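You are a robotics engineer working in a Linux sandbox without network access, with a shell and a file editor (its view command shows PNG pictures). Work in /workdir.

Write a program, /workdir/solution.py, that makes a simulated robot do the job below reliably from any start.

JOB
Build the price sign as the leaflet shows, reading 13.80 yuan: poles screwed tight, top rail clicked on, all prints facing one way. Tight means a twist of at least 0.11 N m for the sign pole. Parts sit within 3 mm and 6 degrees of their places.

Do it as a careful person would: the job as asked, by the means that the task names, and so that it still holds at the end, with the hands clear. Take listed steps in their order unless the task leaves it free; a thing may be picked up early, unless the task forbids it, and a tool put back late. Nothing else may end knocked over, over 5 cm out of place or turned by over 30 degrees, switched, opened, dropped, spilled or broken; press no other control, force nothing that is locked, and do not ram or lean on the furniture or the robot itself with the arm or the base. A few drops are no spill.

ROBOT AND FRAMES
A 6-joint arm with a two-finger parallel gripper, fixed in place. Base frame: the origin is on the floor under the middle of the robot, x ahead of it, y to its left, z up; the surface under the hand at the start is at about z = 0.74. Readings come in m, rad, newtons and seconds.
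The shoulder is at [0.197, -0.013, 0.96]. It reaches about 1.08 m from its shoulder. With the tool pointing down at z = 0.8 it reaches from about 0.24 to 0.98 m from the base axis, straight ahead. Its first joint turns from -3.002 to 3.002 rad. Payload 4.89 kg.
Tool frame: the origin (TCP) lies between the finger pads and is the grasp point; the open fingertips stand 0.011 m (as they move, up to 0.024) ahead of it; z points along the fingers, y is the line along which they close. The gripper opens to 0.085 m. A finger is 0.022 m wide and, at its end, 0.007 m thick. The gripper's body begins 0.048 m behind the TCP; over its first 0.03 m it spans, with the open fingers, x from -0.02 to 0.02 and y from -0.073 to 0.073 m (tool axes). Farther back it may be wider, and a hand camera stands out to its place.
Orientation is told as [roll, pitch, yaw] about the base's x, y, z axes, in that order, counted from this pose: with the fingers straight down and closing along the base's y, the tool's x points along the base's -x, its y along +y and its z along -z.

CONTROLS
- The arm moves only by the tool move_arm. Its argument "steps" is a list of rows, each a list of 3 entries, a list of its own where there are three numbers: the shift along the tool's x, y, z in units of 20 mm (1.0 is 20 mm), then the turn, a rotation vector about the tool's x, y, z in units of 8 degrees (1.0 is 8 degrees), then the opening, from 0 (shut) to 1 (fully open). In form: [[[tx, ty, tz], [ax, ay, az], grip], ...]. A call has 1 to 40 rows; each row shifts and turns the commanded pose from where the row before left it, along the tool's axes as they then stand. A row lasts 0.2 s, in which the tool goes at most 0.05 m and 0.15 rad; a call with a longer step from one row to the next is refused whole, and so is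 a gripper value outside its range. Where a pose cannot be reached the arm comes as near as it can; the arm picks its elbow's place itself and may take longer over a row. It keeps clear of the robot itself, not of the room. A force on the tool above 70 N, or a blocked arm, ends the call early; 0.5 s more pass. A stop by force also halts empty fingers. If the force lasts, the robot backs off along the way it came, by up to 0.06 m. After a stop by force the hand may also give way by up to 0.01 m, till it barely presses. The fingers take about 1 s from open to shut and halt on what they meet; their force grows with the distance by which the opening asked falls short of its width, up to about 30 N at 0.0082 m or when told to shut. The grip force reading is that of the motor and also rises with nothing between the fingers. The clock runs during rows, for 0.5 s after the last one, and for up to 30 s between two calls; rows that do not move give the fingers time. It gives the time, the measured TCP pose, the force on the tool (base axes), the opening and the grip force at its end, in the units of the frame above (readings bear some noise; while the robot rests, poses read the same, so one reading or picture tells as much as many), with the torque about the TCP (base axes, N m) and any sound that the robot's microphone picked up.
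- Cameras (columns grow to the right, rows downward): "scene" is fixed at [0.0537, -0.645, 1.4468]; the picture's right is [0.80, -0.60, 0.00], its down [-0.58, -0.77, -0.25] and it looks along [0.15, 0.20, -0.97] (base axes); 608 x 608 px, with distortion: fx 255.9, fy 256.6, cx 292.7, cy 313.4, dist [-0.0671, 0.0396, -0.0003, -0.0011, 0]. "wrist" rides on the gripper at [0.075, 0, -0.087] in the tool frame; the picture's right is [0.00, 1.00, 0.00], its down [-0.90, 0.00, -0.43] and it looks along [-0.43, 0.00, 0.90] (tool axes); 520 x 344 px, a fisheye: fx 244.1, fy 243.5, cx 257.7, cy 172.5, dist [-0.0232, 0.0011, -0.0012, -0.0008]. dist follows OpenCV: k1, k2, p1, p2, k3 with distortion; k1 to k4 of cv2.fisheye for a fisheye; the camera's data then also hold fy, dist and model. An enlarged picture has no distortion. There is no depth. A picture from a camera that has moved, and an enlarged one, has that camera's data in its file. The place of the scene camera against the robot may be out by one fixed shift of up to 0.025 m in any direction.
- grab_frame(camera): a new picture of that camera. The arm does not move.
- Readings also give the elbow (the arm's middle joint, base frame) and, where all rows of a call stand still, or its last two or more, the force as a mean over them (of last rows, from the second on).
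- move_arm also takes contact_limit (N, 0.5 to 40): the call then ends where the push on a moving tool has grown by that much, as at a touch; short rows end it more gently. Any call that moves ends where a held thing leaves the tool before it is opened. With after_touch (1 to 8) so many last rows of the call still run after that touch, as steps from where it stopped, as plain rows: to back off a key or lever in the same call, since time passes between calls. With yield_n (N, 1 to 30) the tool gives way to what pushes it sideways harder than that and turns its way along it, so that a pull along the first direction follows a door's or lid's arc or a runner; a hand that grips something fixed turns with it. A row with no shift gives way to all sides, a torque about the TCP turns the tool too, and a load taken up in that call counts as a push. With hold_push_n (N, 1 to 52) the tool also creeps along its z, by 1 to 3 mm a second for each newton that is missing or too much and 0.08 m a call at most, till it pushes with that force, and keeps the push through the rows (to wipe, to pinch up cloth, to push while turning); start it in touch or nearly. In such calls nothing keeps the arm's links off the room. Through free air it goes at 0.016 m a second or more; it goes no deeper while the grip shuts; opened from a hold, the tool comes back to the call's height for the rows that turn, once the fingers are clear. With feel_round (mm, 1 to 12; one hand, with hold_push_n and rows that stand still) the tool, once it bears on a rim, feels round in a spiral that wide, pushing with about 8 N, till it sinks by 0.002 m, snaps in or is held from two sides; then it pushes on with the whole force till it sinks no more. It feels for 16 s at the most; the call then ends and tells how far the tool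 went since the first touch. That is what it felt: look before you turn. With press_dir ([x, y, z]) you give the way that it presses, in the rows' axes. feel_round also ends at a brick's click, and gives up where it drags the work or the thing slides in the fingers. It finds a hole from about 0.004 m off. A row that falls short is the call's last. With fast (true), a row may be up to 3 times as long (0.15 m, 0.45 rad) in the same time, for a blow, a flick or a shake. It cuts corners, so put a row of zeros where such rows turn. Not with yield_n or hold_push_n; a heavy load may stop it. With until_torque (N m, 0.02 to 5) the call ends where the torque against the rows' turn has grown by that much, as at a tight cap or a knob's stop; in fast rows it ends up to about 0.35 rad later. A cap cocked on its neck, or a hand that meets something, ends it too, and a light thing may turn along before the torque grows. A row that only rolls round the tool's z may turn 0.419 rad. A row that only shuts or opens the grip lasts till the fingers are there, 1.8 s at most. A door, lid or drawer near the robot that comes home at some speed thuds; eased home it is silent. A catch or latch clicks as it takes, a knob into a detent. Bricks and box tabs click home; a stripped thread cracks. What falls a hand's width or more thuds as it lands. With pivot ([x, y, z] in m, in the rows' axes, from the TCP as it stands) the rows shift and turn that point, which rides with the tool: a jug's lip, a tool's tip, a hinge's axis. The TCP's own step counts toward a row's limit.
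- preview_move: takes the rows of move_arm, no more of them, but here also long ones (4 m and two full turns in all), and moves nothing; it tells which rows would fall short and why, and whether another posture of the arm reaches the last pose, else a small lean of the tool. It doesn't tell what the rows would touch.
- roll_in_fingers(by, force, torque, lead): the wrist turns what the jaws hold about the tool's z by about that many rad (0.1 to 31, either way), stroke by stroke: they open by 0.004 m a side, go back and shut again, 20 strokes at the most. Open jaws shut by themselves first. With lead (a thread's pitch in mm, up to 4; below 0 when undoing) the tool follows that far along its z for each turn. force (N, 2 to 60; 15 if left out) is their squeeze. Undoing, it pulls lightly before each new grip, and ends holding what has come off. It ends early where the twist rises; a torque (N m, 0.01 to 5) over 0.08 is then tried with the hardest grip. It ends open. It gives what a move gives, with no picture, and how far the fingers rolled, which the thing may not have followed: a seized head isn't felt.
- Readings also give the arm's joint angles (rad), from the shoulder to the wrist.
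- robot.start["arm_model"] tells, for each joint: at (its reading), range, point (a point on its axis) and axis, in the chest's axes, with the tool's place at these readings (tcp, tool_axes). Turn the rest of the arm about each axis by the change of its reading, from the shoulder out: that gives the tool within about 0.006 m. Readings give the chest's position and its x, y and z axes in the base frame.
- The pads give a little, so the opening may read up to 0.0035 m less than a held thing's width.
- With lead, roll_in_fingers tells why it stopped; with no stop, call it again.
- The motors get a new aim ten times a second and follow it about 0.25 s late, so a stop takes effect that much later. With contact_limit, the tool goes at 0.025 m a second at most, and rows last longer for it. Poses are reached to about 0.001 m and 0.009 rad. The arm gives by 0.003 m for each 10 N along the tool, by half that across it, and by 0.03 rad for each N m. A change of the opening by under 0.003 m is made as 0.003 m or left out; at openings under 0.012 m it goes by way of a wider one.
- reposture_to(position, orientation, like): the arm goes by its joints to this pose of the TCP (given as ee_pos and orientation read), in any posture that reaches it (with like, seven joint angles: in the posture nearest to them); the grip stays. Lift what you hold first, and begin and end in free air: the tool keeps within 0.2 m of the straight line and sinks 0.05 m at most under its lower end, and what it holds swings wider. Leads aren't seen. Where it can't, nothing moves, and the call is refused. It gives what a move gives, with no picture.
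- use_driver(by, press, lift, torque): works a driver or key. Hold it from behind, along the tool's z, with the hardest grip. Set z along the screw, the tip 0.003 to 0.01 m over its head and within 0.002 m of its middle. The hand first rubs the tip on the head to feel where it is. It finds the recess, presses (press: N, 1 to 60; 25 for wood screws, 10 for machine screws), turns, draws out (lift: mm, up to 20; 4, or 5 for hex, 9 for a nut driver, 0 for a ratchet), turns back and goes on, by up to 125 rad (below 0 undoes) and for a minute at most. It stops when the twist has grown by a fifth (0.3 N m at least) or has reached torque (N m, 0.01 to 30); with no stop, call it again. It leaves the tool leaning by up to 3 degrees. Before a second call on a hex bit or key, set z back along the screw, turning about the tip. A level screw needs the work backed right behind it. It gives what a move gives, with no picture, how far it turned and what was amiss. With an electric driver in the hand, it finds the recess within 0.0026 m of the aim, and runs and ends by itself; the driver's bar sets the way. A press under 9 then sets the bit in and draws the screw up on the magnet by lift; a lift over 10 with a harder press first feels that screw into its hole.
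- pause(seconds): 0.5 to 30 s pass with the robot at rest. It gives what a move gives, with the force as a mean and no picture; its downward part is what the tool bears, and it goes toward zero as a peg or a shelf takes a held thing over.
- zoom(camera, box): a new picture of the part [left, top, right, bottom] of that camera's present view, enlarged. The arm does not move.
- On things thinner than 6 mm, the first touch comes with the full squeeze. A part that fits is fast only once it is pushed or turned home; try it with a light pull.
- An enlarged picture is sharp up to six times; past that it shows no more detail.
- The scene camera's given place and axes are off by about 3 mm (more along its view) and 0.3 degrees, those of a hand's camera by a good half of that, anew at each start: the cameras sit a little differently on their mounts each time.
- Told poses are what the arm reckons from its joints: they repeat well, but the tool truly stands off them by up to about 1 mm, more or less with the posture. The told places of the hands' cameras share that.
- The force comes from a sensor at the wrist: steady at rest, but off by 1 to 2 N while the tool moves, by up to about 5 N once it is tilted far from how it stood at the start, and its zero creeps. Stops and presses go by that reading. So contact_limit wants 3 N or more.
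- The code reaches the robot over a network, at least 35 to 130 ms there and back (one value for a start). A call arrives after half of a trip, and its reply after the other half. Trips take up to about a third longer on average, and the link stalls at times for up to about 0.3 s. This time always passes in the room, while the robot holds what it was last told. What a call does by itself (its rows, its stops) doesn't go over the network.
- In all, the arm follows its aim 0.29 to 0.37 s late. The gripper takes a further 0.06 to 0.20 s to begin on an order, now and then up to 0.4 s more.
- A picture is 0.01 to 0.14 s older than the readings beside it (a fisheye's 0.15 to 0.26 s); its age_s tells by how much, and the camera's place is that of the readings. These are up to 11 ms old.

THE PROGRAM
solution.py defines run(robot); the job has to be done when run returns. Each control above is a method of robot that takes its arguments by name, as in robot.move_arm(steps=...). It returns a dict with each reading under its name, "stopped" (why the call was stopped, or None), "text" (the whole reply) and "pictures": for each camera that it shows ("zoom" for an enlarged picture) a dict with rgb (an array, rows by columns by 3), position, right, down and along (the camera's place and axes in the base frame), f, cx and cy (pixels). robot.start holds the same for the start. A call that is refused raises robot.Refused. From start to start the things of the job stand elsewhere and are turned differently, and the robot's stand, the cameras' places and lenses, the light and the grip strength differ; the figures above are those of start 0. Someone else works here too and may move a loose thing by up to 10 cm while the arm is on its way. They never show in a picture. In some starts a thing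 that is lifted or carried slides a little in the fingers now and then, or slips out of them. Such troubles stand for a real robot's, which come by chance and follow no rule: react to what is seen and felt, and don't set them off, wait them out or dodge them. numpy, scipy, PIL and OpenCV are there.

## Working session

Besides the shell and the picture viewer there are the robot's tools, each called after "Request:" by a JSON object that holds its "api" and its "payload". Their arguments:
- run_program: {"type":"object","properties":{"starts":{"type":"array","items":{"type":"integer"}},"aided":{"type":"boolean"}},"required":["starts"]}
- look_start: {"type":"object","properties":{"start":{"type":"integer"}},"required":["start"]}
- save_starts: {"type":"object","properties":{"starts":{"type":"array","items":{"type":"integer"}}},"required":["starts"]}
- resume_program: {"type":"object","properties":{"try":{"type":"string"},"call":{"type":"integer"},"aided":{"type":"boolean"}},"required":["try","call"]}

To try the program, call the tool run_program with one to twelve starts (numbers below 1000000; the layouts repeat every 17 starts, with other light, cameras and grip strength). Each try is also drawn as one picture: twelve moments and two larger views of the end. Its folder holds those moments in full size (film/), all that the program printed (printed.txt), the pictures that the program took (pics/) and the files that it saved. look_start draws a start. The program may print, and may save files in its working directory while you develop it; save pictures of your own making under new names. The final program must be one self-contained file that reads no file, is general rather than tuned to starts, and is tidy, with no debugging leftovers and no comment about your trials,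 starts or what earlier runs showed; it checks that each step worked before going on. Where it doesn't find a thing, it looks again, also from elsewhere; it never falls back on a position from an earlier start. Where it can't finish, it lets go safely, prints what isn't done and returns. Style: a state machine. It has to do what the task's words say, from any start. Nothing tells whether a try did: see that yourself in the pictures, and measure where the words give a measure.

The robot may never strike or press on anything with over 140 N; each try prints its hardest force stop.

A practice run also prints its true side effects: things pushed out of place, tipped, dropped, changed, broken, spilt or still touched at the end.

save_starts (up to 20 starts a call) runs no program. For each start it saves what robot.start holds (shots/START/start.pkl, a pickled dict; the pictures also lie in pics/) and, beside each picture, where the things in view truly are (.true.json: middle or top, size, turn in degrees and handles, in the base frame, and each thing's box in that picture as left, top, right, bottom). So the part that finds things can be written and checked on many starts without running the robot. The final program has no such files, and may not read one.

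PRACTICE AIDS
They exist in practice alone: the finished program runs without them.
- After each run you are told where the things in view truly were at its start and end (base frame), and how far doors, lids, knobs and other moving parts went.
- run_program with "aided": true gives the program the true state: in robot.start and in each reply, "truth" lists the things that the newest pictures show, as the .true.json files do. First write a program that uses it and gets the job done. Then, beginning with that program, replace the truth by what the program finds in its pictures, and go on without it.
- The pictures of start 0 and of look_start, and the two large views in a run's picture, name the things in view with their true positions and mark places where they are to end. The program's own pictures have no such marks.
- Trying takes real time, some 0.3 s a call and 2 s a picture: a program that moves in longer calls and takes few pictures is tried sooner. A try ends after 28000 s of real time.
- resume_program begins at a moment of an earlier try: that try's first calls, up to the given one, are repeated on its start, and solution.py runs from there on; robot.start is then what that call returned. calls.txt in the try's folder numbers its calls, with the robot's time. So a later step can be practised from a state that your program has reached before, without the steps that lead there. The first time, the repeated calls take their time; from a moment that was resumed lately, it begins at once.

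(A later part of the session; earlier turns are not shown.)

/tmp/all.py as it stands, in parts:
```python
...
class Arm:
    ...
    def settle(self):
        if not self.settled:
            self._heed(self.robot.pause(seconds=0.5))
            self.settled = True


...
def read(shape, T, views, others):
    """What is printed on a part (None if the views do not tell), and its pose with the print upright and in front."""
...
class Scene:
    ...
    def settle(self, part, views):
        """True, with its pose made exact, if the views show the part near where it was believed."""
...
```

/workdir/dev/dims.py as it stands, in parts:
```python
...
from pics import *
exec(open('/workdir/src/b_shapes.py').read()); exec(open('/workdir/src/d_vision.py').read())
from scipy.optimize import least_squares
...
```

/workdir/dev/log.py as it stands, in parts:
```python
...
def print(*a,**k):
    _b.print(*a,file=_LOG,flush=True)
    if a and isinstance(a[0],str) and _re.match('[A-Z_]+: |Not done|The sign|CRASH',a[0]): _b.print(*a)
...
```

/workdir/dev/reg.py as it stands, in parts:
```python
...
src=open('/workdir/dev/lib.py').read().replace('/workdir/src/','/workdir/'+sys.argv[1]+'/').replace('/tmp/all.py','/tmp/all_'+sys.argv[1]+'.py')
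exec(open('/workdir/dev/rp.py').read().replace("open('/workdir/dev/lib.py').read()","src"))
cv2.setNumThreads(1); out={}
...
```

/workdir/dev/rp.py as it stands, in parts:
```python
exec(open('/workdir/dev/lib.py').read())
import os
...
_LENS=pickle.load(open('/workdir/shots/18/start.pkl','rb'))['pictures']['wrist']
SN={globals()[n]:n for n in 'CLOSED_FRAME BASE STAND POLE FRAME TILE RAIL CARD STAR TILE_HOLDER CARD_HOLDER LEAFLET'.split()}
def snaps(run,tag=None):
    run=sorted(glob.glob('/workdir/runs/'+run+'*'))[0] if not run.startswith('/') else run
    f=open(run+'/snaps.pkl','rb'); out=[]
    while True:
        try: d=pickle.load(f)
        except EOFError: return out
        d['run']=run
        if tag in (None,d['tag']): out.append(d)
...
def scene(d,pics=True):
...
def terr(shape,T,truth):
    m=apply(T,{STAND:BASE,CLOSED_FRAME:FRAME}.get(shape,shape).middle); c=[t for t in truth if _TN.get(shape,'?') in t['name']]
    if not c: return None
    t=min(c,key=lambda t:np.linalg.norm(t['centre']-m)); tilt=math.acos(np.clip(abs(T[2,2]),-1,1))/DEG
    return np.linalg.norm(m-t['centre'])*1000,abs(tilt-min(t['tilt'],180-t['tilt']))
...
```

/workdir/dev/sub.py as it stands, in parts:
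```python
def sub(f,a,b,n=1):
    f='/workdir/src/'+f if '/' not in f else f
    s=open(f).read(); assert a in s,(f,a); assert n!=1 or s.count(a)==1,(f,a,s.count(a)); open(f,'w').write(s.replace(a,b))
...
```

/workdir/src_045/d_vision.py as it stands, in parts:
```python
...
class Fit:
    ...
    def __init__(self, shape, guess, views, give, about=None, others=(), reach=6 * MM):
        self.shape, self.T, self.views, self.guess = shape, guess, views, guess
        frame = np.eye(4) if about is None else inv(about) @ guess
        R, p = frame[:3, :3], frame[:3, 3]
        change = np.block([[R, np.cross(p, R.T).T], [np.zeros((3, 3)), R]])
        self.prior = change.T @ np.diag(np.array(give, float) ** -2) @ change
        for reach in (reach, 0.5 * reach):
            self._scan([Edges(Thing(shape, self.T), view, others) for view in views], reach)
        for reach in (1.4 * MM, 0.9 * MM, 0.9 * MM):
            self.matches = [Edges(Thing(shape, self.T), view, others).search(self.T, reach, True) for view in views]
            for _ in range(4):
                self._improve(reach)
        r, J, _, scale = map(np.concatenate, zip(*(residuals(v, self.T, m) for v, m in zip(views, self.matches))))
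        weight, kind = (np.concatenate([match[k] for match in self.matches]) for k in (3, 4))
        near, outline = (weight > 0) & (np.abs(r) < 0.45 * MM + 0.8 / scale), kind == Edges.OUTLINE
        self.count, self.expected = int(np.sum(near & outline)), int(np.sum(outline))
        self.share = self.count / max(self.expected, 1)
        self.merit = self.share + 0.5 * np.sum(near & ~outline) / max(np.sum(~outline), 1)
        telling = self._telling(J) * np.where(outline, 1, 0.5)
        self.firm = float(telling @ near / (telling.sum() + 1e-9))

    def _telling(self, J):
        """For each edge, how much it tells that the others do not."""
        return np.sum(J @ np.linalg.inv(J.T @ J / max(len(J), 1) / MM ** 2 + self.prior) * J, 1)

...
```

```bash
cd /workdir && sleep 120; cat /tmp/p2.txt /tmp/p1.txt | sed 's/_start/_/; s/), (/ | /g; s/[][()]//g; s/, /,/g' | cut -c1-130; pgrep -f x6.py
```

```text
040_61 9 -- True err 1.2 1 sh 0.89 firm 0.89 n 182/205 whole 0.89 fill 0.50 up -0.0 34,40,8,6 | 36,34,11,6
040_61 13 -- True err 0.4 0 sh 0.69 firm 0.74 n 152/221 whole 0.69 fill 0.52 up 0.0 21,37,14,9 | 21,26,12,6
040_61 19 on True err 2.7 1 sh 0.95 firm 0.94 n 180/200 whole 0.90 fill -0.07 up 1.0 37,38,13,0 | 38,39,5,3
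040_61 20 -- True err 1.6 2 sh 0.97 firm 0.95 n 198/204 whole 0.97 fill 0.48 up 0.1 39,38,10,7 | 38,37,14,5
040_61 26 -- True err 1.0 1 sh 0.84 firm 0.87 n 178/208 whole 0.86 fill 0.51 up -0.0 14,41,13,5 | 37,38,15,6
040_61 32 on True err 1.8 1 sh 0.87 firm 0.87 n 171/197 whole 0.87 fill -0.02 up 1.0 34,36,9,3 | 37,39,3,5
040_62 9 -- True err 1.4 0 sh 0.95 firm 0.93 n 199/208 whole 0.96 fill 0.50 up -0.0 39,38,13,7 | 38,37,12,7
040_62 15 on True err 2.9 1 sh 0.99 firm 0.98 n 139/146 whole 0.95 fill 0.05 up 1.0 40,41,12,1 | 14,14,0,7
040_62 16 -- True err 2.8 0 sh 0.88 firm 0.85 n 182/213 whole 0.85 fill 0.57 up 0.0 36,38,11,5 | 30,36,13,7
040_62 20 -- True err 1.5 1 sh 0.89 firm 0.86 n 182/204 whole 0.89 fill 0.49 up -0.0 26,38,5,6 | 37,38,15,7
040_62 26 on True err 2.1 0 sh 0.97 firm 0.95 n 182/199 whole 0.91 fill -0.06 up 1.0 37,39,12,0 | 38,41,6,2
040_63 9 -- True err 1.4 0 sh 0.91 firm 0.89 n 186/207 whole 0.90 fill 0.51 up -0.0 30,38,6,6 | 38,35,18,6
040_63 12 -- False err 89.5 0 sh 0.00 firm 0.01 n 0/210 whole 0.00 fill -0.99 up 0.0 0,0,0,0 | 0,0,0,0
040_63 13 -- True err 1.2 1 sh 0.90 firm 0.86 n 188/212 whole 0.89 fill 0.59 up -0.0 40,39,8,6 | 30,39,15,3
040_63 19 on True err 2.1 0 sh 0.99 firm 0.99 n 188/194 whole 0.97 fill -0.02 up 1.0 40,38,12,2 | 40,40,0,6
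040_63 20 -- True err 1.8 0 sh 0.95 firm 0.93 n 198/209 whole 0.95 fill 0.50 up -0.0 39,38,13,7 | 37,37,14,6
040_63 28 on True err 2.1 0 sh 0.97 firm 0.97 n 188/202 whole 0.93 fill 0.11 up 1.0 38,38,15,0 | 40,38,6,6
040_64 9 -- True err 0.2 0 sh 0.89 firm 0.89 n 188/212 whole 0.89 fill 0.54 up -0.0 39,40,11,6 | 27,36,14,7
040_64 15 on True err 1.8 0 sh 0.97 firm 0.97 n 182/198 whole 0.92 fill -0.04 up 1.0 39,40,11,0 | 40,37,6,2
040_64 16 -- True err 0.9 0 sh 0.86 firm 0.83 n 189/222 whole 0.85 fill 0.64 up 0.0 36,36,11,7 | 29,36,15,6
040_64 22 on True err 1.8 0 sh 0.94 firm 0.94 n 183/203 whole 0.90 fill -0.02 up 1.0 36,38,13,0 | 41,38,5,5
040_65 9 -- True err 0.7 1 sh 0.81 firm 0.82 n 172/213 whole 0.81 fill 0.60 up 0.0 37,36,17,3 | 15,36,12,6
040_65 12 -- True err 166.4 27 sh 0.96 firm 0.98 n 25/26 whole 0.96 fill 0.29 up 0.5 0,0,0,0 | 25,0,0,0
040_65 15 -- False err 166.5 26 sh 0.07 firm 0.10 n 14/212 whole 0.07 fill -0.87 up 0.4 7,0,6,0 | 0,0,0,0
040_65 16 -- True err 1.5 0 sh 0.92 firm 0.88 n 196/213 whole 0.92 fill 0.49 up 0.0 34,39,12,6 | 38,35,16,6
040_65 22 on True err 0.9 0 sh 0.97 firm 0.95 n 132/142 whole 0.93 fill 0.03 up 1.0 40,40,11,0 | 13,11,0,7
040_65 23 -- True err 1.4 1 sh 0.89 firm 0.90 n 187/209 whole 0.89 fill 0.61 up 0.1 34,38,11,6 | 37,28,18,7
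040_65 29 on True err 1.3 0 sh 0.93 firm 0.93 n 177/202 whole 0.88 fill -0.04 up 1.0 36,39,9,0 | 41,39,6,2
040_66 9 -- True err 1.8 1 sh 0.82 firm 0.84 n 177/215 whole 0.82 fill 0.59 up -0.0 23,39,20,6 | 38,21,15,7
040_66 15 on True err 1.2 0 sh 0.98 firm 0.98 n 118/127 whole 0.93 fill 0.08 up 1.0 39,38,15,0 | 5,5,0,6
040_66 16 -- True err 2.3 0 sh 0.92 firm 0.91 n 186/203 whole 0.92 fill 0.53 up -0.0 33,37,7,7 | 37,36,13,7
040_66 20 -- True err 0.9 1 sh 0.86 firm 0.84 n 179/210 whole 0.85 fill 0.53 up -0.0 27,38,7,4 | 36,39,13,6
040_66 28 on True err 1.1 0 sh 0.98 firm 0.96 n 188/201 whole 0.94 fill -0.09 up 1.0 38,40,13,0 | 41,40,5,4
044_120 9 -- True err 0.7 0 sh 0.93 firm 0.92 n 193/207 whole 0.93 fill 0.50 up -0.2 37,37,3,6 | 37,38,13,12
044_120 12 -- False err 143.6 14 sh 0.01 firm 0.04 n 1/197 whole 0.01 fill -0.84 up -0.2 0,0,0,0 | 0,1,0,0
044_120 13 -- True err 0.9 1 sh 0.87 firm 0.91 n 175/204 whole 0.86 fill 0.36 up -0.0 38,33,7,6 | 39,20,17,7
044_120 17 -- True err 1.4 0 sh 0.91 firm 0.89 n 191/210 whole 0.91 fill 0.58 up -0.0 39,39,14,7 | 36,37,8,4
044_120 23 on True err 1.1 0 sh 0.97 firm 0.97 n 117/129 whole 0.91 fill 0.06 up 1.0 36,38,16,0 | 4,3,0,7
044_120 24 -- True err 0.3 0 sh 0.93 firm 0.92 n 207/221 whole 0.94 fill 0.50 up 0.0 37,39,16,5 | 39,39,14,6
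044_120 30 on True err 1.7 0 sh 0.97 firm 0.96 n 116/128 whole 0.91 fill 0.08 up 1.0 37,39,15,0 | 3,3,0,7
044_67 9 -- True err 1.3 0 sh 0.90 firm 0.89 n 189/209 whole 0.90 fill 0.57 up -0.0 38,36,13,5 | 38,34,13,4
044_67 15 on True err 0.9 0 sh 0.97 firm 0.97 n 188/200 whole 0.94 fill 0.05 up 1.0 39,38,14,0 | 41,41,0,6
044_67 16 -- True err 1.1 1 sh 0.90 firm 0.88 n 187/208 whole 0.90 fill 0.58 up -0.0 40,36,14,6 | 34,33,11,7
044_67 22 on True err 1.6 0 sh 0.97 firm 0.96 n 186/199 whole 0.93 fill -0.02 up 1.0 40,39,10,0 | 41,40,5,4
044_68 9 -- True err 1.8 1 sh 0.94 firm 0.93 n 195/210 whole 0.93 fill 0.55 up -0.0 38,38,13,5 | 37,38,14,5
044_68 15 on True err 2.3 0 sh 0.96 firm 0.93 n 115/128 whole 0.90 fill -0.00 up 1.0 37,38,14,0 | 5,5,0,6
044_68 16 -- True err 1.7 0 sh 0.88 firm 0.84 n 186/210 whole 0.89 fill 0.46 up -0.0 39,41,6,6 | 31,38,15,5
044_68 22 on True err 2.5 0 sh 0.91 firm 0.92 n 172/202 whole 0.85 fill -0.05 up 1.0 34,32,16,0 | 37,39,5,1
044_69 9 -- True err 0.6 0 sh 0.91 firm 0.90 n 188/207 whole 0.91 fill 0.51 up -0.2 37,32,2,6 | 35,39,13,14
044_69 17 -- True err 1.2 1 sh 0.84 firm 0.85 n 178/211 whole 0.84 fill 0.55 up -0.0 30,40,10,4 | 35,33,7,6
044_69 25 on True err 2.2 0 sh 0.89 firm 0.90 n 169/198 whole 0.85 fill -0.04 up 1.0 37,35,13,0 | 32,38,0,7
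044_69 26 -- True err 0.9 0 sh 0.91 firm 0.90 n 195/214 whole 0.91 fill 0.47 up -0.0 41,38,10,5 | 36,34,16,6
044_69 32 on True err 2.4 0 sh 0.94 firm 0.93 n 178/203 whole 0.88 fill -0.10 up 1.0 35,38,14,0 | 40,39,5,1
044_70 9 -- True err 0.9 1 sh 0.94 firm 0.91 n 203/217 whole 0.94 fill 0.53 up -0.0 38,39,20,4 | 35,38,13,6
044_70 15 on True err 2.0 0 sh 0.95 firm 0.96 n 180/198 whole 0.91 fill 0.01 up 1.0 36,37,12,0 | 39,40,0,6
044_70 16 -- True err 1.8 0 sh 0.87 firm 0.85 n 188/215 whole 0.87 fill 0.53 up -0.0 34,39,9,6 | 36,37,17,6
044_70 22 on True err 1.8 0 sh 0.99 firm 0.98 n 183/198 whole 0.92 fill -0.06 up 1.0 38,40,11,0 | 40,41,6,0
044_71 9 -- True err 1.0 1 sh 0.84 firm 0.86 n 177/210 whole 0.84 fill 0.43 up -0.0 37,39,12,5 | 24,28,16,7
044_71 15 on True err 2.1 0 sh 0.92 firm 0.92 n 109/126 whole 0.87 fill 0.09 up 1.0 35,38,13,0 | 4,5,0,6
044_71 16 -- True err 0.7 0 sh 0.80 firm 0.82 n 165/208 whole 0.79 fill 0.58 up -0.0 40,33,6,6 | 32,23,11,6
044_71 22 on True err 0.4 0 sh 0.98 firm 0.97 n 185/194 whole 0.95 fill 0.01 up 1.0 39,40,11,0 | 40,40,0,6
044_72 9 -- True err 2.3 0 sh 0.91 firm 0.90 n 197/216 whole 0.91 fill 0.51 up -0.0 40,40,14,6 | 32,39,10,10
044_72 15 on True err 1.5 0 sh 0.98 firm 0.97 n 118/126 whole 0.94 fill -0.10 up 1.0 38,39,11,2 | 4,4,0,7
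044_72 16 -- True err 2.7 1 sh 0.86 firm 0.83 n 182/211 whole 0.86 fill 0.59 up 0.0 34,39,14,5 | 37,35,6,3
044_72 22 -- True err 1.5 0 sh 0.81 firm 0.79 n 170/211 whole 0.81 fill 0.52 up -0.0 28,31,7,6 | 37,32,14,6
044_72 24 -- True err 1.1 1 sh 0.86 firm 0.84 n 184/217 whole 0.85 fill 0.49 up -0.0 38,38,9,7 | 24,36,17,6
044_72 26 -- True err 1.7 1 sh 0.92 firm 0.91 n 201/218 whole 0.92 fill 0.30 up -0.0 40,37,13,6 | 37,39,11,11
044_72 32 -- True err 1.4 0 sh 0.89 firm 0.84 n 191/214 whole 0.89 fill 0.49 up 0.0 38,38,12,6 | 35,32,13,7
044_72 38 on True err 1.8 0 sh 0.95 firm 0.96 n 185/198 whole 0.93 fill 0.07 up 1.0 39,39,14,2 | 36,38,4,6
044_73 9 -- True err 1.0 0 sh 0.84 firm 0.81 n 188/225 whole 0.84 fill 0.58 up -0.0 27,40,20,5 | 27,38,19,6
044_73 15 on True err 1.4 0 sh 0.87 firm 0.84 n 135/162 whole 0.83 fill 0.10 up 1.0 39,36,14,0 | 12,20,0,7
044_73 16 -- True err 1.4 1 sh 0.86 firm 0.83 n 167/205 whole 0.81 fill 0.51 up -0.0 38,38,5,2 | 25,36,9,7
044_73 24 on True err 1.4 0 sh 0.95 firm 0.91 n 179/195 whole 0.92 fill 0.01 up 1.0 37,36,12,0 | 39,40,0,6
044_74 9 -- True err 1.7 0 sh 0.90 firm 0.91 n 190/211 whole 0.90 fill 0.40 up -0.0 35,33,6,6 | 36,33,21,7
044_74 13 -- True err 0.9 1 sh 0.86 firm 0.86 n 171/199 whole 0.86 fill 0.49 up -0.0 34,40,6,6 | 36,24,11,6
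044_74 21 on True err 0.9 0 sh 0.96 firm 0.94 n 113/126 whole 0.90 fill 0.06 up 1.0 36,38,14,0 | 5,5,0,6
044_74 22 -- True err 1.0 1 sh 0.81 firm 0.79 n 170/210 whole 0.81 fill 0.53 up -0.0 36,36,8,6 | 28,30,16,3
044_74 28 on True err 1.6 0 sh 0.91 firm 0.91 n 175/202 whole 0.87 fill -0.04 up 1.0 29,35,15,0 | 41,39,6,4
044_75 9 -- True err 1.6 0 sh 0.94 firm 0.89 n 206/223 whole 0.92 fill 0.50 up -0.0 39,40,16,6 | 36,37,19,6
044_75 15 on True err 2.0 0 sh 0.96 firm 0.94 n 176/196 whole 0.90 fill -0.03 up 1.0 38,39,11,0 | 37,37,3,1
044_75 16 -- True err 0.8 1 sh 0.84 firm 0.82 n 173/204 whole 0.85 fill 0.34 up -0.0 36,31,8,6 | 35,34,7,7
044_75 22 -- True err 0.8 1 sh 0.90 firm 0.87 n 188/209 whole 0.90 fill 0.56 up -0.0 39,40,10,4 | 35,31,15,6
044_75 24 -- True err 0.9 2 sh 0.86 firm 0.85 n 179/209 whole 0.86 fill 0.54 up -0.0 40,37,11,6 | 34,23,14,6
044_75 26 -- True err 0.7 0 sh 0.87 firm 0.83 n 182/208 whole 0.88 fill 0.54 up -0.0 40,39,9,5 | 33,29,12,6
044_75 30 -- True err 1.3 0 sh 0.93 firm 0.91 n 200/216 whole 0.93 fill 0.54 up -0.0 38,35,19,6 | 39,29,19,7
044_75 36 on True err 1.9 0 sh 0.90 firm 0.91 n 171/203 whole 0.84 fill 0.07 up 1.0 35,36,13,0 | 37,37,3,2
044_76 9 -- True err 2.1 0 sh 0.86 firm 0.79 n 182/211 whole 0.86 fill 0.49 up 0.0 34,38,11,2 | 38,35,11,6
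044_76 15 on True err 1.9 0 sh 0.78 firm 0.79 n 150/200 whole 0.75 fill 0.06 up 1.0 25,22,11,0 | 38,40,1,4
044_76 16 -- True err 1.2 1 sh 0.83 firm 0.80 n 174/210 whole 0.83 fill 0.57 up -0.0 36,35,8,6 | 29,29,17,7
044_76 24 on True err 1.7 0 sh 0.97 firm 0.96 n 187/199 whole 0.94 fill 0.00 up 1.0 37,40,14,0 | 38,41,4,6
044_77 9 -- True err 1.1 0 sh 0.90 firm 0.89 n 195/217 whole 0.90 fill 0.56 up -0.0 38,33,13,4 | 34,39,14,11
044_77 15 on True err 1.3 0 sh 0.98 firm 0.97 n 175/187 whole 0.94 fill 0.06 up 1.0 37,39,15,0 | 35,34,0,6
044_77 16 -- True err 1.0 0 sh 0.88 firm 0.89 n 190/213 whole 0.89 fill 0.47 up -0.0 39,26,15,5 | 33,38,20,6
044_77 20 -- True err 1.7 0 sh 0.92 firm 0.90 n 194/213 whole 0.91 fill 0.53 up -0.0 38,38,12,5 | 35,38,13,7
044_77 26 on True err 1.4 0 sh 0.98 firm 0.96 n 182/202 whole 0.90 fill -0.05 up 1.0 37,38,15,0 | 41,39,6,0
045_77 9 -- True err 0.8 0 sh 0.88 firm 0.87 n 188/218 whole 0.86 fill 0.56 up -0.0 38,31,11,2 | 35,39,14,12
045_77 15 on True err 0.9 0 sh 0.97 firm 0.97 n 116/126 whole 0.92 fill 0.12 up 1.0 40,38,14,0 | 5,5,0,5
045_77 16 -- True err 0.5 1 sh 0.88 firm 0.84 n 185/213 whole 0.87 fill 0.54 up 0.0 38,32,13,6 | 31,35,13,7
045_77 20 -- True err 0.4 0 sh 0.91 firm 0.90 n 196/215 whole 0.91 fill 0.52 up 0.0 39,38,13,5 | 35,38,14,7
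045_77 26 on True err 1.4 0 sh 0.97 firm 0.97 n 189/200 whole 0.94 fill 0.02 up 1.0 39,40,13,0 | 39,39,5,6
045_78 9 -- True err 2.3 0 sh 0.96 firm 0.95 n 207/216 whole 0.96 fill 0.50 up 0.0 39,40,13,7 | 40,35,14,13
045_78 13 -- True err 1.8 1 sh 0.88 firm 0.89 n 182/206 whole 0.88 fill 0.53 up -0.0 38,40,13,4 | 26,34,15,4
045_78 19 on True err 1.4 0 sh 0.94 firm 0.92 n 181/196 whole 0.92 fill 0.03 up 1.0 32,37,11,3 | 41,41,0,6
045_78 20 -- True err 1.2 1 sh 0.94 firm 0.92 n 199/212 whole 0.94 fill 0.62 up 0.1 40,38,10,6 | 37,38,12,6
045_78 26 -- True err 1.4 0 sh 0.80 firm 0.84 n 163/203 whole 0.80 fill 0.51 up 0.0 40,15,6,6 | 38,34,12,6
045_78 32 on True err 2.1 0 sh 0.92 firm 0.91 n 178/203 whole 0.88 fill -0.07 up 1.0 33,37,15,0 | 37,39,5,4
045_79 9 -- True err 1.7 3 sh 0.74 firm 0.72 n 154/211 whole 0.73 fill 0.49 up -0.0 40,34,5,6 | 25,15,18,6
045_79 15 on True err 0.1 0 sh 0.97 firm 0.96 n 191/197 whole 0.97 fill -0.06 up 1.0 41,39,11,5 | 37,40,5,6
045_79 16 -- True err 2.5 1 sh 0.88 firm 0.89 n 182/212 whole 0.86 fill 0.54 up -0.0 37,38,15,1 | 22,35,17,7
045_79 20 -- True err 0.9 1 sh 0.90 firm 0.88 n 183/202 whole 0.91 fill 0.45 up -0.0 33,39,7,6 | 31,36,16,7
045_79 28 on True err 1.6 0 sh 0.96 firm 0.95 n 154/170 whole 0.91 fill -0.03 up 1.0 36,38,16,0 | 24,24,0,6
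045_80 9 -- True err 0.4 0 sh 0.73 firm 0.78 n 155/210 whole 0.74 fill 0.55 up -0.0 37,29,7,7 | 35,10,16,6
045_80 15 on True err 1.2 0 sh 0.91 firm 0.91 n 111/128 whole 0.87 fill 0.15 up 1.0 38,33,12,1 | 5,5,0,5
045_80 16 -- True err 0.4 1 sh 0.83 firm 0.79 n 175/211 whole 0.83 fill 0.46 up -0.0 37,33,5,5 | 35,34,15,6
045_80 24 on True err 1.1 0 sh 0.98 firm 0.96 n 119/129 whole 0.92 fill 0.04 up 1.0 38,39,15,0 | 6,5,0,6
045_81 9 -- True err 1.7 1 sh 0.83 firm 0.81 n 171/207 whole 0.83 fill 0.49 up -0.0 40,40,10,6 | 29,29,9,1
045_81 15 on True err 1.9 0 sh 0.94 firm 0.93 n 185/203 whole 0.91 fill -0.09 up 1.0 38,38,14,0 | 39,40,4,5
045_81 16 -- True err 1.5 0 sh 0.90 firm 0.87 n 188/211 whole 0.89 fill 0.66 up -0.0 38,35,13,6 | 35,30,16,7
045_81 22 on True err 1.4 0 sh 0.95 firm 0.94 n 183/202 whole 0.91 fill -0.03 up 1.0 35,38,13,0 | 40,41,4,6
045_82 9 -- True err 0.9 2 sh 0.87 firm 0.84 n 191/220 whole 0.87 fill 0.56 up -0.0 39,39,14,6 | 33,36,7,6
045_82 17 on True err 1.2 0 sh 0.87 firm 0.88 n 169/200 whole 0.84 fill 0.00 up 1.0 29,40,12,0 | 35,38,4,5
045_82 18 -- True err 1.3 1 sh 0.85 firm 0.81 n 182/216 whole 0.84 fill 0.49 up 0.1 37,40,13,5 | 27,36,16,2
045_82 24 on True err 1.0 0 sh 0.91 firm 0.90 n 179/203 whole 0.88 fill -0.02 up 1.0 36,36,15,0 | 39,34,5,6
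046_83 9 -- True err 0.5 1 sh 0.88 firm 0.87 n 190/218 whole 0.87 fill 0.66 up -0.0 38,36,15,3 | 33,36,13,7
046_83 15 on True err 1.1 1 sh 0.95 firm 0.94 n 184/199 whole 0.92 fill 0.03 up 1.0 39,39,14,0 | 36,40,4,6
046_83 16 -- True err 1.0 0 sh 0.89 firm 0.86 n 187/209 whole 0.89 fill 0.54 up 0.0 32,38,14,5 | 38,37,11,6
046_83 20 -- True err 0.5 0 sh 0.76 firm 0.79 n 154/202 whole 0.76 fill 0.50 up -0.0 35,12,7,7 | 39,32,9,6
046_83 28 on True err 0.5 0 sh 0.97 firm 0.94 n 186/199 whole 0.93 fill -0.02 up 1.0 37,41,11,0 | 39,41,2,6
046_84 9 -- True err 0.9 0 sh 0.92 firm 0.90 n 195/212 whole 0.92 fill 0.54 up 0.0 38,37,14,6 | 34,39,14,5
046_84 15 on True err 0.9 0 sh 0.88 firm 0.90 n 171/201 whole 0.85 fill 0.05 up 1.0 36,30,13,0 | 38,41,0,6
046_84 16 -- True err 0.7 1 sh 0.87 firm 0.83 n 183/208 whole 0.88 fill 0.59 up -0.0 33,37,13,6 | 35,32,15,6
046_84 22 on True err 0.9 0 sh 0.97 firm 0.96 n 183/198 whole 0.92 fill 0.01 up 1.0 41,39,12,0 | 39,39,3,3
046_85 9 -- True err 0.5 1 sh 0.80 firm 0.82 n 167/209 whole 0.80 fill 0.57 up -0.0 38,34,12,5 | 33,19,15,4
046_85 15 on True err 2.0 0 sh 0.97 firm 0.95 n 116/126 whole 0.92 fill 0.11 up 1.0 40,37,13,0 | 5,5,0,6
046_85 16 -- True err 1.9 0 sh 0.80 firm 0.81 n 169/209 whole 0.81 fill 0.49 up 0.0 39,40,12,6 | 10,36,13,7
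046_85 22 on True err 1.2 0 sh 0.90 firm 0.91 n 168/202 whole 0.83 fill 0.01 up 1.0 35,30,16,0 | 37,37,3,2
046_86 9 -- True err 1.0 0 sh 0.93 firm 0.91 n 192/207 whole 0.93 fill 0.53 up -0.2 39,36,2,6 | 36,39,10,13
046_86 15 -- True err 1.0 1 sh 0.89 firm 0.89 n 190/213 whole 0.89 fill 0.54 up -0.0 31,39,10,6 | 33,37,13,7
046_86 21 on True err 1.6 0 sh 0.97 firm 0.97 n 179/195 whole 0.92 fill -0.01 up 1.0 39,37,12,0 | 36,39,5,3
046_86 22 -- True err 0.4 0 sh 0.93 firm 0.90 n 199/214 whole 0.93 fill 0.47 up -0.0 40,40,10,6 | 37,39,14,6
046_86 30 on True err 1.1 0 sh 0.95 firm 0.95 n 185/200 whole 0.93 fill -0.03 up 1.0 38,40,12,0 | 38,37,5,7
046_87 9 -- True err 0.4 1 sh 0.93 firm 0.92 n 201/217 whole 0.93 fill 0.51 up -0.0 38,39,20,5 | 33,37,14,6
046_87 15 on True err 1.0 0 sh 0.96 firm 0.94 n 181/195 whole 0.93 fill 0.00 up 1.0 37,38,10,0 | 40,40,1,6
046_87 16 -- True err 1.2 0 sh 0.94 firm 0.93 n 197/210 whole 0.94 fill 0.54 up -0.0 41,39,13,6 | 36,36,14,6
046_87 22 on True err 1.5 0 sh 0.96 firm 0.95 n 185/201 whole 0.92 fill -0.06 up 1.0 40,36,15,0 | 36,41,4,6
046_88 9 -- True err 0.9 0 sh 0.89 firm 0.91 n 182/203 whole 0.90 fill 0.54 up 0.0 27,36,6,6 | 36,38,17,6
046_88 15 on True err 0.9 0 sh 0.98 firm 0.97 n 118/127 whole 0.93 fill -0.00 up 1.0 39,39,13,0 | 5,6,0,6
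046_88 16 -- True err 0.9 2 sh 0.79 firm 0.82 n 174/219 whole 0.79 fill 0.64 up 0.0 31,24,14,6 | 39,27,16,6
046_88 22 on True err 1.8 0 sh 0.88 firm 0.89 n 166/200 whole 0.83 fill 0.00 up 1.0 33,35,11,0 | 37,36,4,3
046_89 9 -- True err 1.4 1 sh 0.91 firm 0.89 n 195/215 whole 0.91 fill 0.53 up -0.0 40,40,12,7 | 36,35,11,6
046_89 15 on True err 1.0 0 sh 0.95 firm 0.96 n 113/126 whole 0.90 fill -0.07 up 1.0 39,36,10,0 | 4,4,0,7
046_89 16 -- True err 1.5 0 sh 0.92 firm 0.90 n 193/210 whole 0.92 fill 0.60 up -0.0 38,25,15,6 | 38,37,16,6
046_89 20 -- True err 0.4 0 sh 0.88 firm 0.86 n 183/209 whole 0.88 fill 0.51 up -0.0 34,37,6,6 | 36,35,14,6
046_89 28 on True err 1.2 0 sh 0.94 firm 0.93 n 183/201 whole 0.91 fill 0.03 up 1.0 40,37,14,0 | 38,36,4,6
046_90 9 -- True err 0.6 0 sh 0.90 firm 0.88 n 201/223 whole 0.90 fill 0.57 up -0.0 38,38,16,6 | 34,36,18,6
046_90 17 on True err 2.1 0 sh 0.94 firm 0.94 n 185/201 whole 0.92 fill 0.01 up 1.0 37,41,14,2 | 35,40,3,5
046_90 18 -- True err 1.5 1 sh 0.88 firm 0.90 n 175/200 whole 0.88 fill 0.45 up -0.0 37,28,5,5 | 40,35,11,6
046_90 22 -- True err 1.2 1 sh 0.91 firm 0.91 n 183/202 whole 0.91 fill 0.46 up -0.0 29,38,7,7 | 36,36,14,7
046_90 25 -- True err 0.5 0 sh 0.93 firm 0.89 n 204/222 whole 0.92 fill 0.44 up -0.0 37,39,12,13 | 36,37,15,7
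046_90 33 on True err 2.3 0 sh 0.90 firm 0.90 n 174/202 whole 0.86 fill -0.01 up 1.0 36,37,14,0 | 39,32,5,4
046_91 9 -- True err 2.0 1 sh 0.89 firm 0.88 n 187/210 whole 0.89 fill 0.39 up 0.0 37,31,6,7 | 33,34,19,7
046_91 15 -- True err 1.0 0 sh 0.86 firm 0.87 n 172/202 whole 0.85 fill 0.48 up -0.0 35,24,6,7 | 35,38,11,7
046_91 23 on True err 1.2 0 sh 0.98 firm 0.96 n 126/136 whole 0.93 fill 0.05 up 1.0 38,39,14,0 | 10,10,0,6
046_91 24 -- True err 1.6 1 sh 0.87 firm 0.87 n 181/209 whole 0.87 fill 0.53 up -0.0 33,37,12,7 | 29,36,15,4
046_91 30 on True err 1.3 0 sh 0.95 firm 0.93 n 180/202 whole 0.89 fill -0.08 up 1.0 36,39,15,0 | 40,37,4,2
046_92 9 -- True err 37.0 0 sh 0.64 firm 0.62 n 36/121 whole 0.30 fill 0.19 up -0.0 28,0,0,0 | 4,2,0,2
046_92 14 -- False err 38.9 1 sh 0.18 firm 0.17 n 38/211 whole 0.18 fill -0.96 up 0.0 0,8,7,0 | 1,21,0,0
046_92 15 -- True err 410.9 0 sh 0.90 firm 0.73 n 81/200 whole 0.41 fill 0.08 up -0.0 39,0,0,0 | 36,0,0,4
046_92 17 -- True err 414.6 0 sh 0.86 firm 0.73 n 77/217 whole 0.35 fill 0.37 up -0.0 0,38,0,0 | 0,36,3,0
046_92 19 -- True err 415.7 0 sh 0.93 firm 0.81 n 79/203 whole 0.39 fill 0.10 up -0.0 40,0,0,0 | 38,0,0,1
046_92 21 -- True err 414.3 1 sh 0.91 firm 0.74 n 83/213 whole 0.39 fill 0.12 up 0.0 39,0,0,0 | 39,0,0,5
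046_92 23 -- True err 414.3 0 sh 0.92 firm 0.77 n 76/210 whole 0.36 fill 0.05 up -0.0 0,38,0,0 | 0,38,0,0
046_92 25 -- True err 416.2 0 sh 0.96 firm 0.88 n 79/214 whole 0.37 fill 0.32 up 0.0 38,0,0,4 | 37,0,0,0
046_92 27 -- True err 415.0 0 sh 0.82 firm 0.69 n 83/206 whole 0.40 fill 0.07 up 0.0 40,0,0,2 | 38,0,0,3
046_93 9 -- True err 1.5 1 sh 0.84 firm 0.84 n 179/214 whole 0.84 fill 0.50 up -0.0 40,40,12,6 | 22,33,19,1
046_93 15 on True err 0.6 0 sh 0.96 firm 0.96 n 173/198 whole 0.87 fill -0.03 up 1.0 38,38,10,0 | 38,38,4,0
046_93 16 -- True err 0.6 1 sh 0.80 firm 0.81 n 167/209 whole 0.80 fill 0.59 up -0.0 38,27,6,6 | 33,29,17,7
046_93 22 on True err 1.3 1 sh 0.95 firm 0.94 n 192/202 whole 0.95 fill -0.06 up 1.0 38,36,15,7 | 38,41,3,6
046_94 9 -- True err 1.4 0 sh 0.97 firm 0.96 n 210/216 whole 0.97 fill 0.53 up -0.0 40,39,13,5 | 37,40,17,12
046_94 15 on True err 1.3 0 sh 0.97 firm 0.95 n 116/127 whole 0.91 fill 0.11 up 1.0 40,37,13,0 | 3,4,0,7
046_94 16 -- True err 1.7 0 sh 0.89 firm 0.87 n 185/209 whole 0.89 fill 0.53 up -0.0 32,35,13,6 | 36,33,16,6
046_94 22 -- True err 1.3 0 sh 0.92 firm 0.89 n 194/212 whole 0.92 fill 0.51 up -0.0 38,40,13,5 | 36,38,11,7
046_94 24 -- True err 1.6 1 sh 0.92 firm 0.91 n 199/218 whole 0.91 fill 0.48 up 0.0 40,34,14,5 | 39,34,14,10
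046_94 26 -- True err 0.9 1 sh 0.92 firm 0.89 n 199/217 whole 0.92 fill 0.52 up 0.0 32,38,17,6 | 34,37,18,7
046_94 32 on True err 1.8 0 sh 0.97 firm 0.95 n 187/199 whole 0.94 fill 0.04 up 1.0 37,40,13,0 | 40,40,4,6
```

```bash
cd /workdir && rm -rf src_046 && cp -r src src_046 && python - <<'EOF'
import sys; sys.path.insert(0,'/workdir/dev')
from sub import *
sub('d_vision.py','''        self.firm = float(telling @ near / (telling.sum() + 1e-9))
''','''        self.firm = float(telling @ near / (telling.sum() + 1e-9))
        found = np.split(near & outline, np.cumsum([len(match[0]) for match in self.matches])[:-1])
        lopsided = sum(np.linalg.norm(match[2][mask].sum(0)) for match, mask in zip(self.matches, found))
        self.balance = 1 - lopsided / max(self.count, 1)
''')
EOF
ls shots | tr '\n' ' '; cat > dev/x6.py <<'EOF'
import sys
exec(open('/workdir/dev/rp.py').read())
cv2.setNumThreads(1)
last=[]
_tr=trusted
def trusted(fit):
    last[:]=[fit]; return _tr(fit)
runs=[r for r in sorted(glob.glob('/workdir/runs/0[34]*')) if os.path.exists(r+'/snaps.pkl') and int(os.path.basename(r)[:3])>=int(sys.argv[1]) and int(os.path.basename(r)[:3])<=int(sys.argv[2])]
for run in runs:
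    try: ss=snaps(run,'settle')
    except Exception as e: print(run,repr(e)); continue
    for i,d in enumerate(ss):
        P=d['parts'][d['part']]
        if P[3] is not None or (P[1] in('TILE_HOLDER','STAND','BASE','CARD_HOLDER','POLE') and i%4 and '92' not in run): continue
        try: sc=scene(d); p=sc.part; ok=sc.settle(p,sc.views)
        except Exception as e: print('exc',run,i,repr(e)); continue
        fit=last[0]; e=terr(fit.shape,fit.T,sc.truth)
        print(os.path.basename(run),d['nf'],P[1],ok,'err',e and '%.1f %.0f'%e,'sh %.2f firm %.2f n %d bal %.2f'%(fit.share,fit.firm,fit.count,fit.balance),flush=True)
EOF
(python dev/x6.py 46 46 > /tmp/p1.txt 2>&1 &) ; timeout 560 python dev/x6.py 34 44 > /tmp/p2.txt 2>&1; wc -l /tmp/p1.txt /tmp/p2.txt; cat /tmp/p1.txt /tmp/p2.txt | awk '{print $NF, $0}' | sort -n | head -50
```

```text
0 1 10 101 103 104 11 112 114 115 117 12 120 13 14 15 16 17 18 19 2 20 21 22 23 24 25 26 27 28 29 3 30 31 32 33 34 35 36 4 5 6 7 8 9   136 /tmp/p1.txt
  570 /tmp/p2.txt
  706 total
0.00 035_start58 37 POLE False err 385.4 88 sh 0.10 firm 0.14 n 10 bal 0.00
0.00 046_start92 23 POLE True err 414.3 0 sh 0.92 firm 0.77 n 76 bal 0.00
0.03 046_start92 19 POLE True err 415.7 0 sh 0.93 firm 0.81 n 79 bal 0.03
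0.04 046_start92 17 POLE True err 414.6 0 sh 0.86 firm 0.73 n 77 bal 0.04
0.04 046_start92 25 POLE True err 416.2 0 sh 0.96 firm 0.88 n 79 bal 0.04
0.05 046_start92 14 POLE False err 38.9 1 sh 0.18 firm 0.17 n 38 bal 0.05
0.08 035_start49 104 POLE False err 25.3 46 sh 0.28 firm 0.27 n 57 bal 0.08
0.08 046_start92 15 POLE True err 410.9 0 sh 0.90 firm 0.73 n 81 bal 0.08
0.08 046_start92 27 POLE True err 415.0 0 sh 0.82 firm 0.69 n 83 bal 0.08
0.09 046_start92 21 POLE True err 414.3 1 sh 0.91 firm 0.74 n 83 bal 0.09
0.10 035_start58 32 POLE True err 392.9 87 sh 0.67 firm 0.64 n 45 bal 0.10
0.11 035_start49 60 POLE False err 31.8 61 sh 0.35 firm 0.36 n 48 bal 0.11
0.15 046_start92 9 POLE True err 37.0 0 sh 0.64 firm 0.62 n 36 bal 0.15
0.18 034_start43 8 BASE True err 1.6 0 sh 0.91 firm 0.82 n 201 bal 0.18
0.25 044_start77 101 STAND True err 3.9 0 sh 0.78 firm 0.62 n 98 bal 0.25
0.27 040_start65 8 BASE True err 1.6 0 sh 1.00 firm 0.89 n 222 bal 0.27
0.30 034_start38 8 BASE True err 1.0 0 sh 1.00 firm 0.94 n 219 bal 0.30
0.30 035_start49 8 BASE True err 1.0 0 sh 1.00 firm 0.87 n 233 bal 0.30
0.30 035_start59 8 BASE True err 1.7 0 sh 0.98 firm 0.87 n 225 bal 0.30
0.30 040_start66 8 BASE True err 1.9 0 sh 1.00 firm 0.91 n 233 bal 0.30
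0.30 044_start75 8 BASE True err 1.7 0 sh 1.00 firm 0.77 n 237 bal 0.30
0.30 046_start92 8 BASE True err 1.3 0 sh 0.99 firm 0.84 n 236 bal 0.30
0.31 034_start40 8 BASE True err 1.5 0 sh 0.85 firm 0.83 n 193 bal 0.31
0.31 035_start55 8 BASE True err 0.9 0 sh 1.00 firm 0.87 n 225 bal 0.31
0.31 046_start92 13 BASE True err 1.5 0 sh 0.87 firm 0.74 n 209 bal 0.31
0.32 035_start57 8 BASE True err 1.2 0 sh 1.00 firm 0.96 n 226 bal 0.32
0.32 044_start72 8 BASE True err 1.2 0 sh 0.99 firm 0.86 n 237 bal 0.32
0.32 046_start89 8 BASE True err 1.3 0 sh 1.00 firm 0.89 n 238 bal 0.32
0.33 040_start62 119 STAND True err 1.9 0 sh 0.96 firm 0.94 n 209 bal 0.33
0.35 044_start77 117 STAND True err 2.1 0 sh 0.63 firm 0.58 n 194 bal 0.35
0.35 046_start83 8 BASE True err 1.4 0 sh 1.00 firm 0.91 n 238 bal 0.35
0.36 035_start49 39 POLE False err 17.2 35 sh 0.38 firm 0.43 n 64 bal 0.36
0.37 034_start42 27 STAND True err 0.6 0 sh 0.97 firm 0.93 n 116 bal 0.37
0.37 040_start63 39 STAND True err 2.1 0 sh 0.77 firm 0.81 n 214 bal 0.37
0.38 034_start37 8 BASE True err 1.2 0 sh 1.00 firm 0.95 n 248 bal 0.38
0.38 034_start40 35 STAND True err 0.6 0 sh 0.97 firm 0.91 n 116 bal 0.38
0.38 044_start77 90 STAND True err 1.0 0 sh 0.68 firm 0.60 n 204 bal 0.38
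0.39 035_start49 56 POLE False err 45.0 89 sh 0.21 firm 0.23 n 19 bal 0.39
0.40 035_start49 68 POLE False err 15.3 31 sh 0.31 firm 0.32 n 54 bal 0.40
0.40 035_start55 44 STAND True err 0.8 0 sh 0.99 firm 0.86 n 116 bal 0.40
0.40 040_start66 70 STAND True err 0.9 1 sh 0.98 firm 0.93 n 221 bal 0.40
0.41 034_start39 103 STAND True err 2.4 0 sh 0.99 firm 0.96 n 237 bal 0.41
0.41 035_start58 165 CARD True err 1.0 0 sh 0.62 firm 0.76 n 193 bal 0.41
0.41 046_start88 8 BASE True err 1.8 0 sh 1.00 firm 0.96 n 259 bal 0.41
0.42 035_start60 46 STAND True err 1.8 0 sh 0.97 firm 0.90 n 199 bal 0.42
0.42 040_start66 173 STAND True err 0.9 0 sh 0.97 firm 0.95 n 235 bal 0.42
0.44 046_start87 112 STAND True err 1.4 0 sh 0.95 firm 0.95 n 156 bal 0.44
0.46 046_start93 29 STAND True err 1.3 0 sh 0.99 firm 0.94 n 122 bal 0.46
0.47 046_start90 81 RAIL True err 3.0 4 sh 0.80 firm 0.79 n 498 bal 0.47
0.48 035_start58 53 POLE False err 18.4 17 sh 0.21 firm 0.34 n 22 bal 0.48
```

Request:
{"api": "save_starts", "payload": {"starts": [92]}}

```text
shots/92: start.pkl, pics/000_scene.true.json, pics/000_wrist.true.json
```

```bash
cd /workdir && cat /tmp/p1.txt /tmp/p2.txt | grep -E " POLE " | awk '{print $NF, $0}' | sort -n | sed -n 13,40p; cat /tmp/p1.txt /tmp/p2.txt | grep -E " (CARD|TILE|STAR|RAIL|FRAME) " | awk '{print $NF, $0}' | sort -n | head -12; cat /tmp/p1.txt /tmp/p2.txt | grep True | awk '$6>5' | grep -v POLE | head
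```

```text
0.15 046_start92 9 POLE True err 37.0 0 sh 0.64 firm 0.62 n 36 bal 0.15
0.36 035_start49 39 POLE False err 17.2 35 sh 0.38 firm 0.43 n 64 bal 0.36
0.39 035_start49 56 POLE False err 45.0 89 sh 0.21 firm 0.23 n 19 bal 0.39
0.40 035_start49 68 POLE False err 15.3 31 sh 0.31 firm 0.32 n 54 bal 0.40
0.48 035_start58 53 POLE False err 18.4 17 sh 0.21 firm 0.34 n 22 bal 0.48
0.50 035_start58 45 POLE False err 21.3 23 sh 0.52 firm 0.50 n 88 bal 0.50
0.52 035_start49 35 POLE False err 39.1 20 sh 0.21 firm 0.23 n 41 bal 0.52
0.52 035_start49 47 POLE False err 15.0 31 sh 0.31 firm 0.27 n 48 bal 0.52
0.52 035_start58 28 POLE False err 185.0 65 sh 0.16 firm 0.16 n 23 bal 0.52
0.55 035_start58 49 POLE False err 12.8 26 sh 0.23 firm 0.29 n 31 bal 0.55
0.57 035_start49 100 POLE False err 52.7 38 sh 0.15 firm 0.21 n 32 bal 0.57
0.57 035_start49 31 POLE False err 64.3 27 sh 0.16 firm 0.21 n 30 bal 0.57
0.58 035_start58 41 POLE False err 22.4 25 sh 0.54 firm 0.51 n 92 bal 0.58
0.60 035_start49 84 POLE False err 43.7 21 sh 0.14 firm 0.24 n 29 bal 0.60
0.61 035_start49 51 POLE False err 35.2 18 sh 0.33 firm 0.42 n 55 bal 0.61
0.62 035_start49 80 POLE False err 14.0 29 sh 0.19 firm 0.20 n 36 bal 0.62
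0.63 035_start49 88 POLE False err 41.0 31 sh 0.21 firm 0.31 n 42 bal 0.63
0.64 035_start49 64 POLE False err 26.1 26 sh 0.30 firm 0.29 n 53 bal 0.64
0.66 035_start49 76 POLE False err 46.6 26 sh 0.17 firm 0.24 n 34 bal 0.66
0.68 035_start49 27 POLE False err 53.1 28 sh 0.17 firm 0.27 n 32 bal 0.68
0.73 034_start37 16 POLE True err 2.1 1 sh 0.76 firm 0.79 n 167 bal 0.73
0.74 035_start49 72 POLE False err 22.5 21 sh 0.18 firm 0.21 n 32 bal 0.74
0.76 035_start49 96 POLE False err 10.7 25 sh 0.23 firm 0.24 n 43 bal 0.76
0.78 035_start49 108 POLE False err 53.0 55 sh 0.13 firm 0.16 n 28 bal 0.78
0.79 035_start49 92 POLE False err 26.8 22 sh 0.30 firm 0.35 n 58 bal 0.79
0.79 046_start85 16 POLE True err 1.9 0 sh 0.80 firm 0.81 n 169 bal 0.79
0.81 035_start60 16 POLE True err 1.3 0 sh 0.76 firm 0.75 n 161 bal 0.81
0.86 035_start54 13 POLE True err 1.2 1 sh 0.83 firm 0.83 n 178 bal 0.86
0.41 035_start58 165 CARD True err 1.0 0 sh 0.62 firm 0.76 n 193 bal 0.41
0.47 046_start90 81 RAIL True err 3.0 4 sh 0.80 firm 0.79 n 498 bal 0.47
0.48 044_start71 72 RAIL True err 1.3 3 sh 0.65 firm 0.76 n 272 bal 0.48
0.51 046_start91 74 RAIL True err 1.3 2 sh 0.66 firm 0.74 n 306 bal 0.51
0.52 035_start60 141 CARD True err 3.2 0 sh 0.97 firm 0.91 n 180 bal 0.52
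0.55 046_start88 70 RAIL True err 1.3 3 sh 0.67 firm 0.79 n 274 bal 0.55
0.57 040_start65 136 RAIL True err 1.8 1 sh 0.76 firm 0.78 n 343 bal 0.57
0.58 035_start52 59 TILE True err 2.0 3 sh 0.80 firm 0.78 n 117 bal 0.58
0.59 034_start41 89 RAIL True err 1.3 4 sh 0.75 firm 0.74 n 372 bal 0.59
0.59 044_start68 66 RAIL True err 2.2 2 sh 0.98 firm 0.93 n 385 bal 0.59
0.60 034_start43 79 RAIL True err 0.7 2 sh 0.84 firm 0.82 n 508 bal 0.60
0.60 035_start55 115 CARD True err 0.6 1 sh 0.96 firm 0.96 n 180 bal 0.60
```

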